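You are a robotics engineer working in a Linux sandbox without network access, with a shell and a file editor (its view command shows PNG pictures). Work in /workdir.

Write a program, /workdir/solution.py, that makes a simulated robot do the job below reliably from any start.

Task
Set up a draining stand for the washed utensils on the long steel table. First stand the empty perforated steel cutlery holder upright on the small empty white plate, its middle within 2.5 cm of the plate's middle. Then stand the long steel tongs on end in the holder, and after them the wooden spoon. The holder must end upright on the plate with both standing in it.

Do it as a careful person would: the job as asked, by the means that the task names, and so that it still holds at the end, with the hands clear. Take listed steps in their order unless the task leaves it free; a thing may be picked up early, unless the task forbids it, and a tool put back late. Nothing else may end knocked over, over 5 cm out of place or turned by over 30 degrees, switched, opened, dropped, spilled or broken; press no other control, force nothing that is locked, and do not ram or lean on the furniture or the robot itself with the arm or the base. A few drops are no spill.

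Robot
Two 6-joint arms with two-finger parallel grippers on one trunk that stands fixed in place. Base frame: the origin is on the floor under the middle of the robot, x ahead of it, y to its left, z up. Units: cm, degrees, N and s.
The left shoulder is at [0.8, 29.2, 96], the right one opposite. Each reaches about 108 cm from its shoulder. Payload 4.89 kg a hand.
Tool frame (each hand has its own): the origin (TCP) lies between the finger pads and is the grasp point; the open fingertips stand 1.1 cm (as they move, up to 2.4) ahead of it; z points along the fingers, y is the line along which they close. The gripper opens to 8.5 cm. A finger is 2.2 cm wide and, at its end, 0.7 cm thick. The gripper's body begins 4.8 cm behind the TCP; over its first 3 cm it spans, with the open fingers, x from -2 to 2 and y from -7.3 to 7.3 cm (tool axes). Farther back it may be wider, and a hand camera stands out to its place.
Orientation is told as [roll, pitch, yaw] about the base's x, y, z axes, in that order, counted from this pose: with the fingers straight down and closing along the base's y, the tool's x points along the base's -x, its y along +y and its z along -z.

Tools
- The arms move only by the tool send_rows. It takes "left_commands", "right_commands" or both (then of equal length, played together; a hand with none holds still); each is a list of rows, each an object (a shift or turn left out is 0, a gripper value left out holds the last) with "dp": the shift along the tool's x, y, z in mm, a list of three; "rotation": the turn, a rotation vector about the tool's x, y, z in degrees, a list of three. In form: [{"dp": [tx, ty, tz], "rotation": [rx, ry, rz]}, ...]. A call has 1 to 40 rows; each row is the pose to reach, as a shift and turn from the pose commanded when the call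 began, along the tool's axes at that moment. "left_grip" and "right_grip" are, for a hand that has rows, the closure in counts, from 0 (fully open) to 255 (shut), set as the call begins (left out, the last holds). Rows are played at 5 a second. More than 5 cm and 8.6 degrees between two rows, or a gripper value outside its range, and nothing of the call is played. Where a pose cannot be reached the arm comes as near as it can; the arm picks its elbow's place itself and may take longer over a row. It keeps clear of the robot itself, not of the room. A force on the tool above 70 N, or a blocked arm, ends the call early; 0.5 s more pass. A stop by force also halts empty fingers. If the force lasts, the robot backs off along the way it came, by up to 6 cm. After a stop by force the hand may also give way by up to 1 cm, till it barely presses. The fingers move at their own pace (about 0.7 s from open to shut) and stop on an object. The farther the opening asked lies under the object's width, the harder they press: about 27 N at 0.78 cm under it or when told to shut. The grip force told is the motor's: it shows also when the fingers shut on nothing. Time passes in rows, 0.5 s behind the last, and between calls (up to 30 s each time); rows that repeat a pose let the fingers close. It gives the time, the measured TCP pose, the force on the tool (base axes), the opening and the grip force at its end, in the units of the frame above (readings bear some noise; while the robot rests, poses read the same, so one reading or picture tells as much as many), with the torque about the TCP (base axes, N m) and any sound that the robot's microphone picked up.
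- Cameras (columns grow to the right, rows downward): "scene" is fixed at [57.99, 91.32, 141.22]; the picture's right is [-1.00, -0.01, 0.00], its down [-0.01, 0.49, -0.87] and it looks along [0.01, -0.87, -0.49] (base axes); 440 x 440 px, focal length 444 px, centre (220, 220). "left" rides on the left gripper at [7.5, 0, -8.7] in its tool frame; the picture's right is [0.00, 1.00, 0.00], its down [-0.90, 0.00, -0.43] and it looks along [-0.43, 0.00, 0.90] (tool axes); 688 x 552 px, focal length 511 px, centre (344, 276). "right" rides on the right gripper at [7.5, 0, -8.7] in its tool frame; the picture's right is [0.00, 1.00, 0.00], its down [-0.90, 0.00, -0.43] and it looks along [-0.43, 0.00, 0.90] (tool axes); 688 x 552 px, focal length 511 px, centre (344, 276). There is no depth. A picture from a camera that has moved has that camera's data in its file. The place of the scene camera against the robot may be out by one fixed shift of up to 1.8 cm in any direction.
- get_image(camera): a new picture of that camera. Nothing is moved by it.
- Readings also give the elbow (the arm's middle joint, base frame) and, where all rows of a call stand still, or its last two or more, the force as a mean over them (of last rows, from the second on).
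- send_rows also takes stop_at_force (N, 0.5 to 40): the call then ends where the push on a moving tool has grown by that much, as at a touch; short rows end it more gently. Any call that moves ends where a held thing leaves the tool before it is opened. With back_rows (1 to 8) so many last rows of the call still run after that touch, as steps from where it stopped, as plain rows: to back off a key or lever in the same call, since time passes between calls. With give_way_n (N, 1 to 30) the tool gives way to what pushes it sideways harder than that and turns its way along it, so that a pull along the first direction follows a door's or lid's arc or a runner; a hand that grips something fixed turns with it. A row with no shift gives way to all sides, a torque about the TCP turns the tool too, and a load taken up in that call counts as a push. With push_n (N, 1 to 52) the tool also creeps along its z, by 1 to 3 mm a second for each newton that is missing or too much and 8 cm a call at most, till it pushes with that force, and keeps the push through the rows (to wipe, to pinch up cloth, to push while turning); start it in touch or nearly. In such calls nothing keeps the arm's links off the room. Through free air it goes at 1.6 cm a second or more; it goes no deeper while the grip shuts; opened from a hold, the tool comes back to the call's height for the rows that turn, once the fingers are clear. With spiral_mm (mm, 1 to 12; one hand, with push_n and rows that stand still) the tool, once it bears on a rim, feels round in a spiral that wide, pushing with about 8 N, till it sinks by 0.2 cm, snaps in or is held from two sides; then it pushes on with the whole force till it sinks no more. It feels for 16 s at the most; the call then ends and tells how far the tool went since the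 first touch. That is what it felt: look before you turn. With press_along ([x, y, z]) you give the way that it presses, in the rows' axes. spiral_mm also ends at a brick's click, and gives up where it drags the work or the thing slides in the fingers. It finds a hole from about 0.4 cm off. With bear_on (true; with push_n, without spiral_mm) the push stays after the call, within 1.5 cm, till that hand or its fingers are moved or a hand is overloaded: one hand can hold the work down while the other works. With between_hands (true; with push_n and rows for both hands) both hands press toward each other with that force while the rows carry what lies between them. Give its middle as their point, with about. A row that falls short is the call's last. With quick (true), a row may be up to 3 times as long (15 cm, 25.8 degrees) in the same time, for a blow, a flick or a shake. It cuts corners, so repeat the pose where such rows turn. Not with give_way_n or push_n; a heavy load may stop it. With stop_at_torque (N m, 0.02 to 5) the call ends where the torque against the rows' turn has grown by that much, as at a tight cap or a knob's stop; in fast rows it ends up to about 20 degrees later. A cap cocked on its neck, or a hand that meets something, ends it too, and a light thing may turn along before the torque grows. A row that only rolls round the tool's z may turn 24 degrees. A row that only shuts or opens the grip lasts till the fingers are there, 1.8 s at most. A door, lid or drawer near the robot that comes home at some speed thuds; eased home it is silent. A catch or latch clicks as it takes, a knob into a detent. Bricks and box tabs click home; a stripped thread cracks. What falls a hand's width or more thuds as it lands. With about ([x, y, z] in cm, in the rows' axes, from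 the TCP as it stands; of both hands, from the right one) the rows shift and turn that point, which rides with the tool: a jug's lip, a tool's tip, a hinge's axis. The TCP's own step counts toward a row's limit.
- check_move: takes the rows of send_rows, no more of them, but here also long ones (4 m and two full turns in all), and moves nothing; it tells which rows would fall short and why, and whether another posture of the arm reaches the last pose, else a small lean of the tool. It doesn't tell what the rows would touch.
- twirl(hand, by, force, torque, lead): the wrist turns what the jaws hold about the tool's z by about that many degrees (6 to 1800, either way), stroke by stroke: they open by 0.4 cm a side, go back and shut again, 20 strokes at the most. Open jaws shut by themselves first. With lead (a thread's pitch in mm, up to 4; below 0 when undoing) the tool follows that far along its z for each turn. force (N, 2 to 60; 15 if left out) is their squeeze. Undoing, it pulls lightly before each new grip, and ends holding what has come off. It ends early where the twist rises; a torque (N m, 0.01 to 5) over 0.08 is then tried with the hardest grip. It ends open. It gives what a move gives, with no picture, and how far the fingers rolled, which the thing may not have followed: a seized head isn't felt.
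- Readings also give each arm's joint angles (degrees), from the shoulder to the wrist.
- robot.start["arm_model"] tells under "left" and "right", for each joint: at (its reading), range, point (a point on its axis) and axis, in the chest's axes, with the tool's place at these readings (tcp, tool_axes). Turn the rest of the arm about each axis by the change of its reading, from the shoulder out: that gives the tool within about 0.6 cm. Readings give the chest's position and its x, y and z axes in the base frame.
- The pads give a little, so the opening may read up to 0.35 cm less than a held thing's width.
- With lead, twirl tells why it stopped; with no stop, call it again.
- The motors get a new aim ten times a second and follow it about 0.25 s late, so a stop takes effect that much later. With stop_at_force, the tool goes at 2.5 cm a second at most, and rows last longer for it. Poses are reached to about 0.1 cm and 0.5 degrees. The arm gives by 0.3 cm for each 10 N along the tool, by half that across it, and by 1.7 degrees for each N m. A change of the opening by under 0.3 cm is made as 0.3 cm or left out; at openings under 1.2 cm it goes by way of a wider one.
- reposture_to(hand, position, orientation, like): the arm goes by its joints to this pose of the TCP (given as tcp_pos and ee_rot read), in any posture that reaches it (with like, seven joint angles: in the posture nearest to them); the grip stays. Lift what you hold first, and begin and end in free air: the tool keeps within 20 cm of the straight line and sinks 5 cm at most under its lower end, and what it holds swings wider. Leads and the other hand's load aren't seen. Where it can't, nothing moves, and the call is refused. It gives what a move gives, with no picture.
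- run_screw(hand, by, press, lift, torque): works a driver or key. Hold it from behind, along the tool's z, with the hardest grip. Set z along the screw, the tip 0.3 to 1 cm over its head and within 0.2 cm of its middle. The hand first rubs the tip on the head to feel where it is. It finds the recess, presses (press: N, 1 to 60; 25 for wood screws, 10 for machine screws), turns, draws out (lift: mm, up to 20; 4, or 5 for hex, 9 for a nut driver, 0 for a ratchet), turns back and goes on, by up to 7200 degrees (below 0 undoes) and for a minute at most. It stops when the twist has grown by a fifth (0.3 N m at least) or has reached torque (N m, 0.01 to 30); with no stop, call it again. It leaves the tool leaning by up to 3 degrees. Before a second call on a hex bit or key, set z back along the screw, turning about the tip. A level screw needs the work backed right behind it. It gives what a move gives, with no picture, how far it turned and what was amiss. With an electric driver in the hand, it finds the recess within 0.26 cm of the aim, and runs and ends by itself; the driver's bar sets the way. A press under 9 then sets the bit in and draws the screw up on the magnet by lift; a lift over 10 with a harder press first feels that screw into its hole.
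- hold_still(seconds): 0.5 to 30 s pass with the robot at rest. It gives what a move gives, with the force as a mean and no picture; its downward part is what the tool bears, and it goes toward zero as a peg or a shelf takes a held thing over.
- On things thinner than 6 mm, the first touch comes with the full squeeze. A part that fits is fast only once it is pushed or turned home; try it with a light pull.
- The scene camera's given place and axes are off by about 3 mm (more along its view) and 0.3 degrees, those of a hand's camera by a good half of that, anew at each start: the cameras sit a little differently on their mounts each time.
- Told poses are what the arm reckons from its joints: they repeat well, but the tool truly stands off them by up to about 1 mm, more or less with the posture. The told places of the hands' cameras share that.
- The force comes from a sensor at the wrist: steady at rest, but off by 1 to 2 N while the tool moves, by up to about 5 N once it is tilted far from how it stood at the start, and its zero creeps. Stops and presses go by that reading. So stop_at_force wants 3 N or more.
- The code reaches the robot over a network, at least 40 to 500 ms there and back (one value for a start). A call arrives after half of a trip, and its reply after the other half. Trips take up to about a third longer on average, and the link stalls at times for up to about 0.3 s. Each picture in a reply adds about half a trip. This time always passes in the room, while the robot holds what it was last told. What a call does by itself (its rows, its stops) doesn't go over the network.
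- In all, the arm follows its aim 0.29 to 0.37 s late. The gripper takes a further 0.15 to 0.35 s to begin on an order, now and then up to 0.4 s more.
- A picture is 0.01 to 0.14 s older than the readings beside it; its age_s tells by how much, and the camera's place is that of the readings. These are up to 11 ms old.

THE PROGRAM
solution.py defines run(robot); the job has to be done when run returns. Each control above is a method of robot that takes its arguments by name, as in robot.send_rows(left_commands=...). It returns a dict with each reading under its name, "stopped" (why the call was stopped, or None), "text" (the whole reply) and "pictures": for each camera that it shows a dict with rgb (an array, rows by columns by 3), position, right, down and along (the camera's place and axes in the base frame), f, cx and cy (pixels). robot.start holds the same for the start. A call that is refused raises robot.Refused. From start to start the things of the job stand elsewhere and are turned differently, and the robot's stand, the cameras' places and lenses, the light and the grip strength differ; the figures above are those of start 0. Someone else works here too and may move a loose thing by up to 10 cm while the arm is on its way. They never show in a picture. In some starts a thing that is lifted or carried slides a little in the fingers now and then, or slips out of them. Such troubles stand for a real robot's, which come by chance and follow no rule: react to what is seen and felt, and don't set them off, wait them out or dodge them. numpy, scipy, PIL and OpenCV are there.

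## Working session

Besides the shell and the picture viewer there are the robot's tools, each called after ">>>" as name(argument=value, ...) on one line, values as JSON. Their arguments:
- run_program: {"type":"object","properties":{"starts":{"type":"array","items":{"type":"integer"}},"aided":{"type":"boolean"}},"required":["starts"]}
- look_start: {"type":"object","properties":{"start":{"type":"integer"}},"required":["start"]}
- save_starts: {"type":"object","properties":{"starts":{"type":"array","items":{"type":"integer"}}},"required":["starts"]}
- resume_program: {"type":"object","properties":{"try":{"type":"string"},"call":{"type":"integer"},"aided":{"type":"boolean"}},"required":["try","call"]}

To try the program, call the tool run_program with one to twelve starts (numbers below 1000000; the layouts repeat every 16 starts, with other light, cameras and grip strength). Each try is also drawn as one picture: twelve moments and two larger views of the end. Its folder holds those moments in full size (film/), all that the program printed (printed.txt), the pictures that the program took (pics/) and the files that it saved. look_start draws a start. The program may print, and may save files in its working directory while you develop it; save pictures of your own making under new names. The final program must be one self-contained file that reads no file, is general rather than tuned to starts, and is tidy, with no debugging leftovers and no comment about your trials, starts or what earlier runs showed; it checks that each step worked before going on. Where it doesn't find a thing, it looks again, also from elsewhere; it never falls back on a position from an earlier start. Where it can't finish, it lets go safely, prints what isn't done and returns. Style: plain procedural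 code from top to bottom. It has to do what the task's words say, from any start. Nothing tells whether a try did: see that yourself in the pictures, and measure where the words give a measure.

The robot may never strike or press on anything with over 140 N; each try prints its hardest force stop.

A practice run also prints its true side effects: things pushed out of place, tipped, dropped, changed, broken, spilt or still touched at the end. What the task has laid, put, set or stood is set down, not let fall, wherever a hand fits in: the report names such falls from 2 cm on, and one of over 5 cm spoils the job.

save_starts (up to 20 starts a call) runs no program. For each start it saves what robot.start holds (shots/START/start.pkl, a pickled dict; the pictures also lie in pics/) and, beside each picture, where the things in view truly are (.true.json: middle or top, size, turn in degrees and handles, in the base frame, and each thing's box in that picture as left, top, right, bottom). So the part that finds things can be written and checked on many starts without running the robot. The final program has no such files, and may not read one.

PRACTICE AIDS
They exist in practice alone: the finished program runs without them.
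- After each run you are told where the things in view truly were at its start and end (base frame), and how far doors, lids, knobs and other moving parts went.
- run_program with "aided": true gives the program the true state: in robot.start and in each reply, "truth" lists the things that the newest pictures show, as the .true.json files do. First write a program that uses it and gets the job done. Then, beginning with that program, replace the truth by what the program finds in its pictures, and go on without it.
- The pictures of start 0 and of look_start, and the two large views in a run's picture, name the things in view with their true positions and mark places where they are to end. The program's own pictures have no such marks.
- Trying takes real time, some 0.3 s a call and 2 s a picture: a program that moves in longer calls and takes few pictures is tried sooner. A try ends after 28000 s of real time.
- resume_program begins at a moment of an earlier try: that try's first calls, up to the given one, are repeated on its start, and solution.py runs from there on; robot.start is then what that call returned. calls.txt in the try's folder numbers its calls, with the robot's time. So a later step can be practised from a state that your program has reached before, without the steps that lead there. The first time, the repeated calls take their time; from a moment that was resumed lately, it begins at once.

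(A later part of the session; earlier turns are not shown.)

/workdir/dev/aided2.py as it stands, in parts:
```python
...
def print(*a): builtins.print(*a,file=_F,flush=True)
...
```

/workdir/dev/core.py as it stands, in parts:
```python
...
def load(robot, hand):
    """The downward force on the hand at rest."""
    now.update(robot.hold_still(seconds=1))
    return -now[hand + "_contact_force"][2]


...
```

View /workdir/dev/t_a.png

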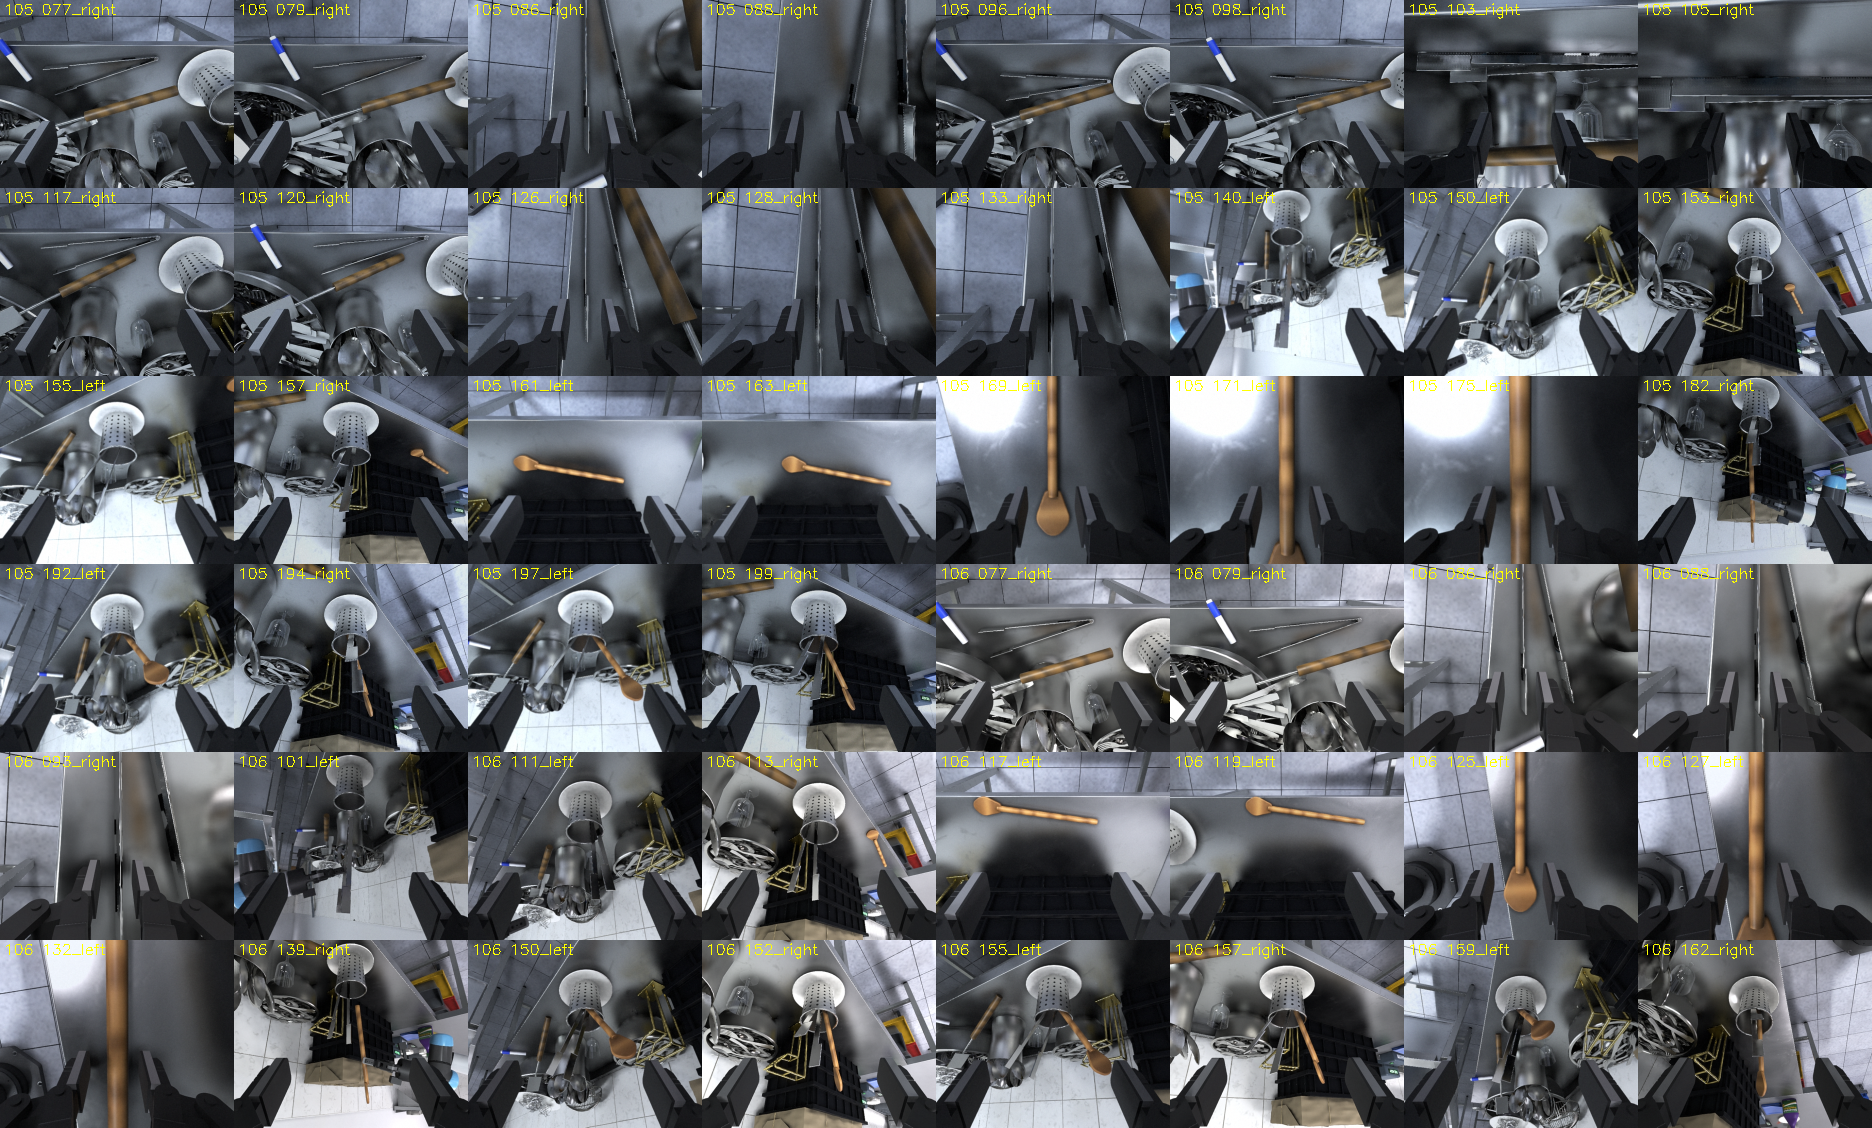

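View /workdir/dev/t_b.png

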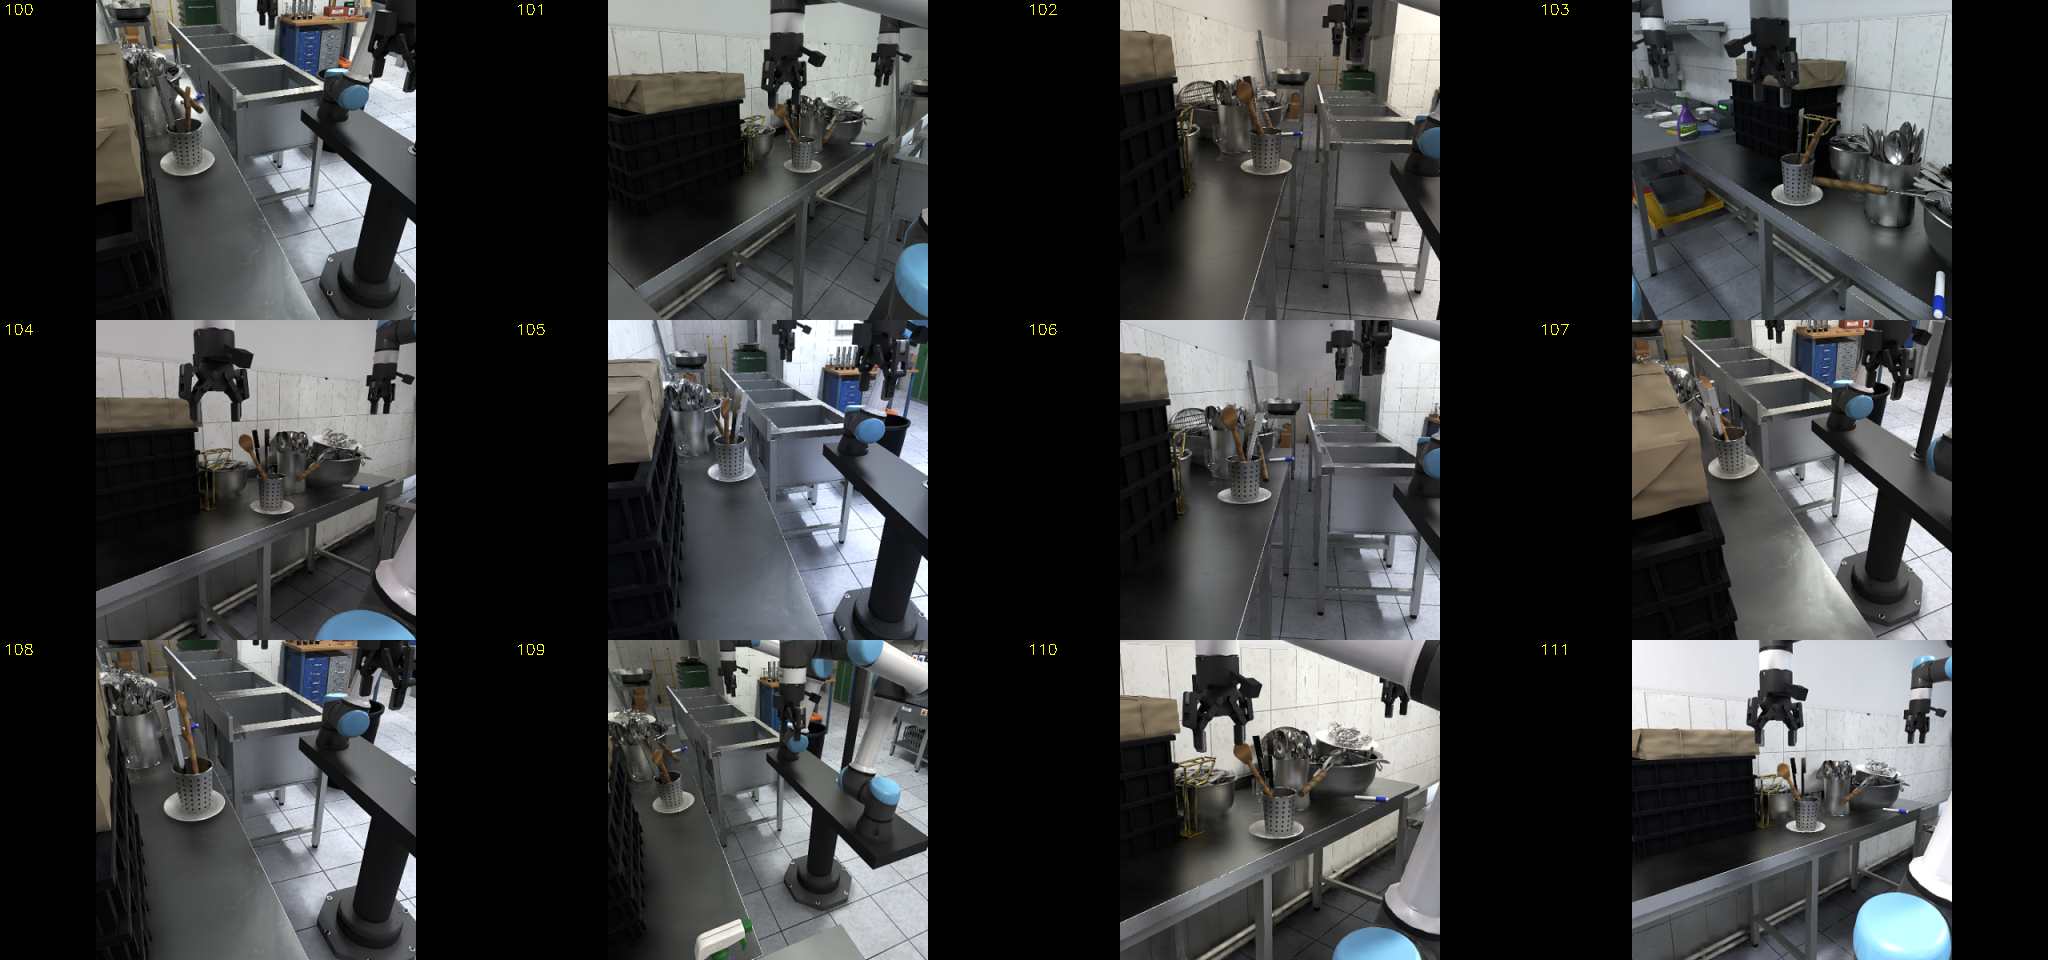

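```bash
cd /workdir/dev && grep -ho "('griddle t', \[[^]]*\], [-0-9.]*, [0-9]*, \[[^]]*\])" /workdir/runs/*/out.txt | sort | uniq -c | sort -rn | head -12
python3 - <<'E'
import glob,pickle
seen=set()
for f in sorted(glob.glob('/workdir/runs/*/log.pkl')):
    try: L=pickle.load(open(f,'rb'))
    except Exception: continue
    for l in L:
        for t in l.get('truth') or []:
            if t['name']=='griddle turner' and t['centre'][2]<97: seen.add((f.split('/')[-2],tuple(t['centre']),t['yaw'],t['tilt'],tuple(t['foot_top_z'])))
for s in sorted(seen)[:12]: print(s)
E
ls /workdir/runs/062_start105/pics | head -8; cat /workdir/runs/062_start105/pics/077_right.json | tr -d '\n ' | cut -c1-400
```

```text
      9 ('griddle t', [77.2, -44.5, 99.4], -74.0, 9, [95.4, 103.4])
      8 ('griddle t', [82.2, -44.5, 99.4], -74.0, 9, [95.4, 103.4])
      5 ('griddle t', [76.4, -50.0, 96.2], -73.0, 25, [86.2, 106.3])
      4 ('griddle t', [77.2, -49.5, 99.4], -74.0, 9, [95.4, 103.4])
      1 ('griddle t', [77.3, -49.5, 99.4], -75.0, 9, [95.4, 103.3])
('006_start2', (81.3, -45.9, 95.8), -74.0, 29, (84.5, 107.1))
('006_start3', (71.3, -45.7, 95.8), -74.0, 29, (84.5, 107.1))
('006_start3', (72.1, -45.6, 96.6), -73.0, 30, (86.0, 107.2))
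('008_start2', (81.3, -45.9, 95.8), -74.0, 29, (84.5, 107.1))
('011_start32', (76.4, -45.6, 95.8), -74.0, 29, (84.5, 107.1))
('012_start32', (75.9, -45.1, 96.2), -67.0, 25, (86.0, 106.4))
('012_start32', (75.9, -45.1, 96.2), -67.0, 26, (86.0, 106.4))
('012_start32', (76.2, -44.8, 96.2), -68.0, 25, (86.1, 106.2))
('012_start32', (76.8, -44.1, 95.5), -74.0, 27, (84.9, 106.1))
('015_start32', (77.3, -45.2, 95.7), -79.0, 28, (84.6, 106.9))
('029_start39', (71.2, -45.5, 95.7), -73.0, 27, (84.9, 106.6))
('031_start32', (76.3, -45.8, 95.8), -74.0, 29, (84.5, 107.0))
000_left.json
000_left.png
000_right.json
000_right.png
000_scene.json
000_scene.png
002_right.json
002_right.png
{"position":[47.01,-42.85,131.89],"right":[0.0004,1.0,-0.0017],"down":[0.8582,0.0006,0.5134],"along":[0.5134,-0.0017,-0.8582],"f":511.2,"cx":344.0,"cy":276.0,"age_s":0.038}
```

```bash
cd /workdir/dev && python3 - <<'E'
import json,cv2,numpy as np
def ends(run,name):
    p=f'/workdir/runs/{run}/pics/{name}'
    c=json.load(open(p+'.json')); im=cv2.GaussianBlur(cv2.imread(p+'.png').astype(np.float32),(0,0),1)
    b,g,r=cv2.split(im); m=((r-b)/(r+b+40)>0.13).astype(np.uint8)
    n,lab,st,_=cv2.connectedComponentsWithStats(m); k=1+st[1:,4].argmax()
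    P=np.argwhere(lab==k)[:,::-1].astype(float); mu=P.mean(0); d=np.linalg.svd(P-mu,full_matrices=False)[2][0]; d*=np.sign(d[0])
    s=(P-mu)@d; out=[]
    for t in np.percentile(s,[0.5,99.5]):
        u,v=mu+d*t
        ray=np.array(c['along'])+((u-c['cx'])*np.array(c['right'])+(v-c['cy'])*np.array(c['down']))/c['f']
        out.append((np.array(c['position']),ray/np.linalg.norm(ray)))
    return out
def tri(rays):
    A=sum(np.eye(3)-np.outer(d,d) for _,d in rays); return np.linalg.solve(A,sum((np.eye(3)-np.outer(d,d))@p for p,d in rays))
for run,pairs in (('060_start95',(('075_right','077_right'),('115_right','118_right'))),('062_start105',(('077_right','079_right'),('117_right','120_right')))):
    D=[]
    for pr in pairs:
        e=[ends(run,n) for n in pr]; neck,tip=[tri([x[i] for x in e]) for i in (0,1)]
        d=(tip-neck)/np.linalg.norm(tip-neck); D.append(d)
        print(run,pr,'neck',neck.round(1),'tip',tip.round(1),'slope %.0f'%np.degrees(np.arcsin(d[2])))
    print('  change %.0f deg'%np.degrees(np.arccos(D[0]@D[1])))
for a,b in (((77.2,-44.5,99.4),(76.3,-45.7,95.8)),((72.2,-44.5,99.4),(70.9,-45.1,95.6)),((72.2,-49.5,99.4),(71.3,-50.7,95.8))): print('middle moved %.1f'%np.linalg.norm(np.subtract(a,b)))
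E
cd /workdir && cmp solution.py runs/062_start111/solution.py && echo final ok
```

```text
060_start95 ('075_right', '077_right') neck [ 77.2 -45.3  99.8] tip [ 71.4 -24.6  97.5] slope -6
060_start95 ('115_right', '118_right') neck [ 76.4 -46.4  96.3] tip [ 70.9 -27.8  86.8] slope -26
  change 20 deg
062_start105 ('077_right', '079_right') neck [ 72.4 -50.2 100. ] tip [ 66.7 -29.3  97.2] slope -7
062_start105 ('117_right', '120_right') neck [ 71.4 -51.2  96.6] tip [ 65.9 -32.7  87.2] slope -26
  change 19 deg
middle moved 3.9
middle moved 4.1
middle moved 3.9
final ok
```

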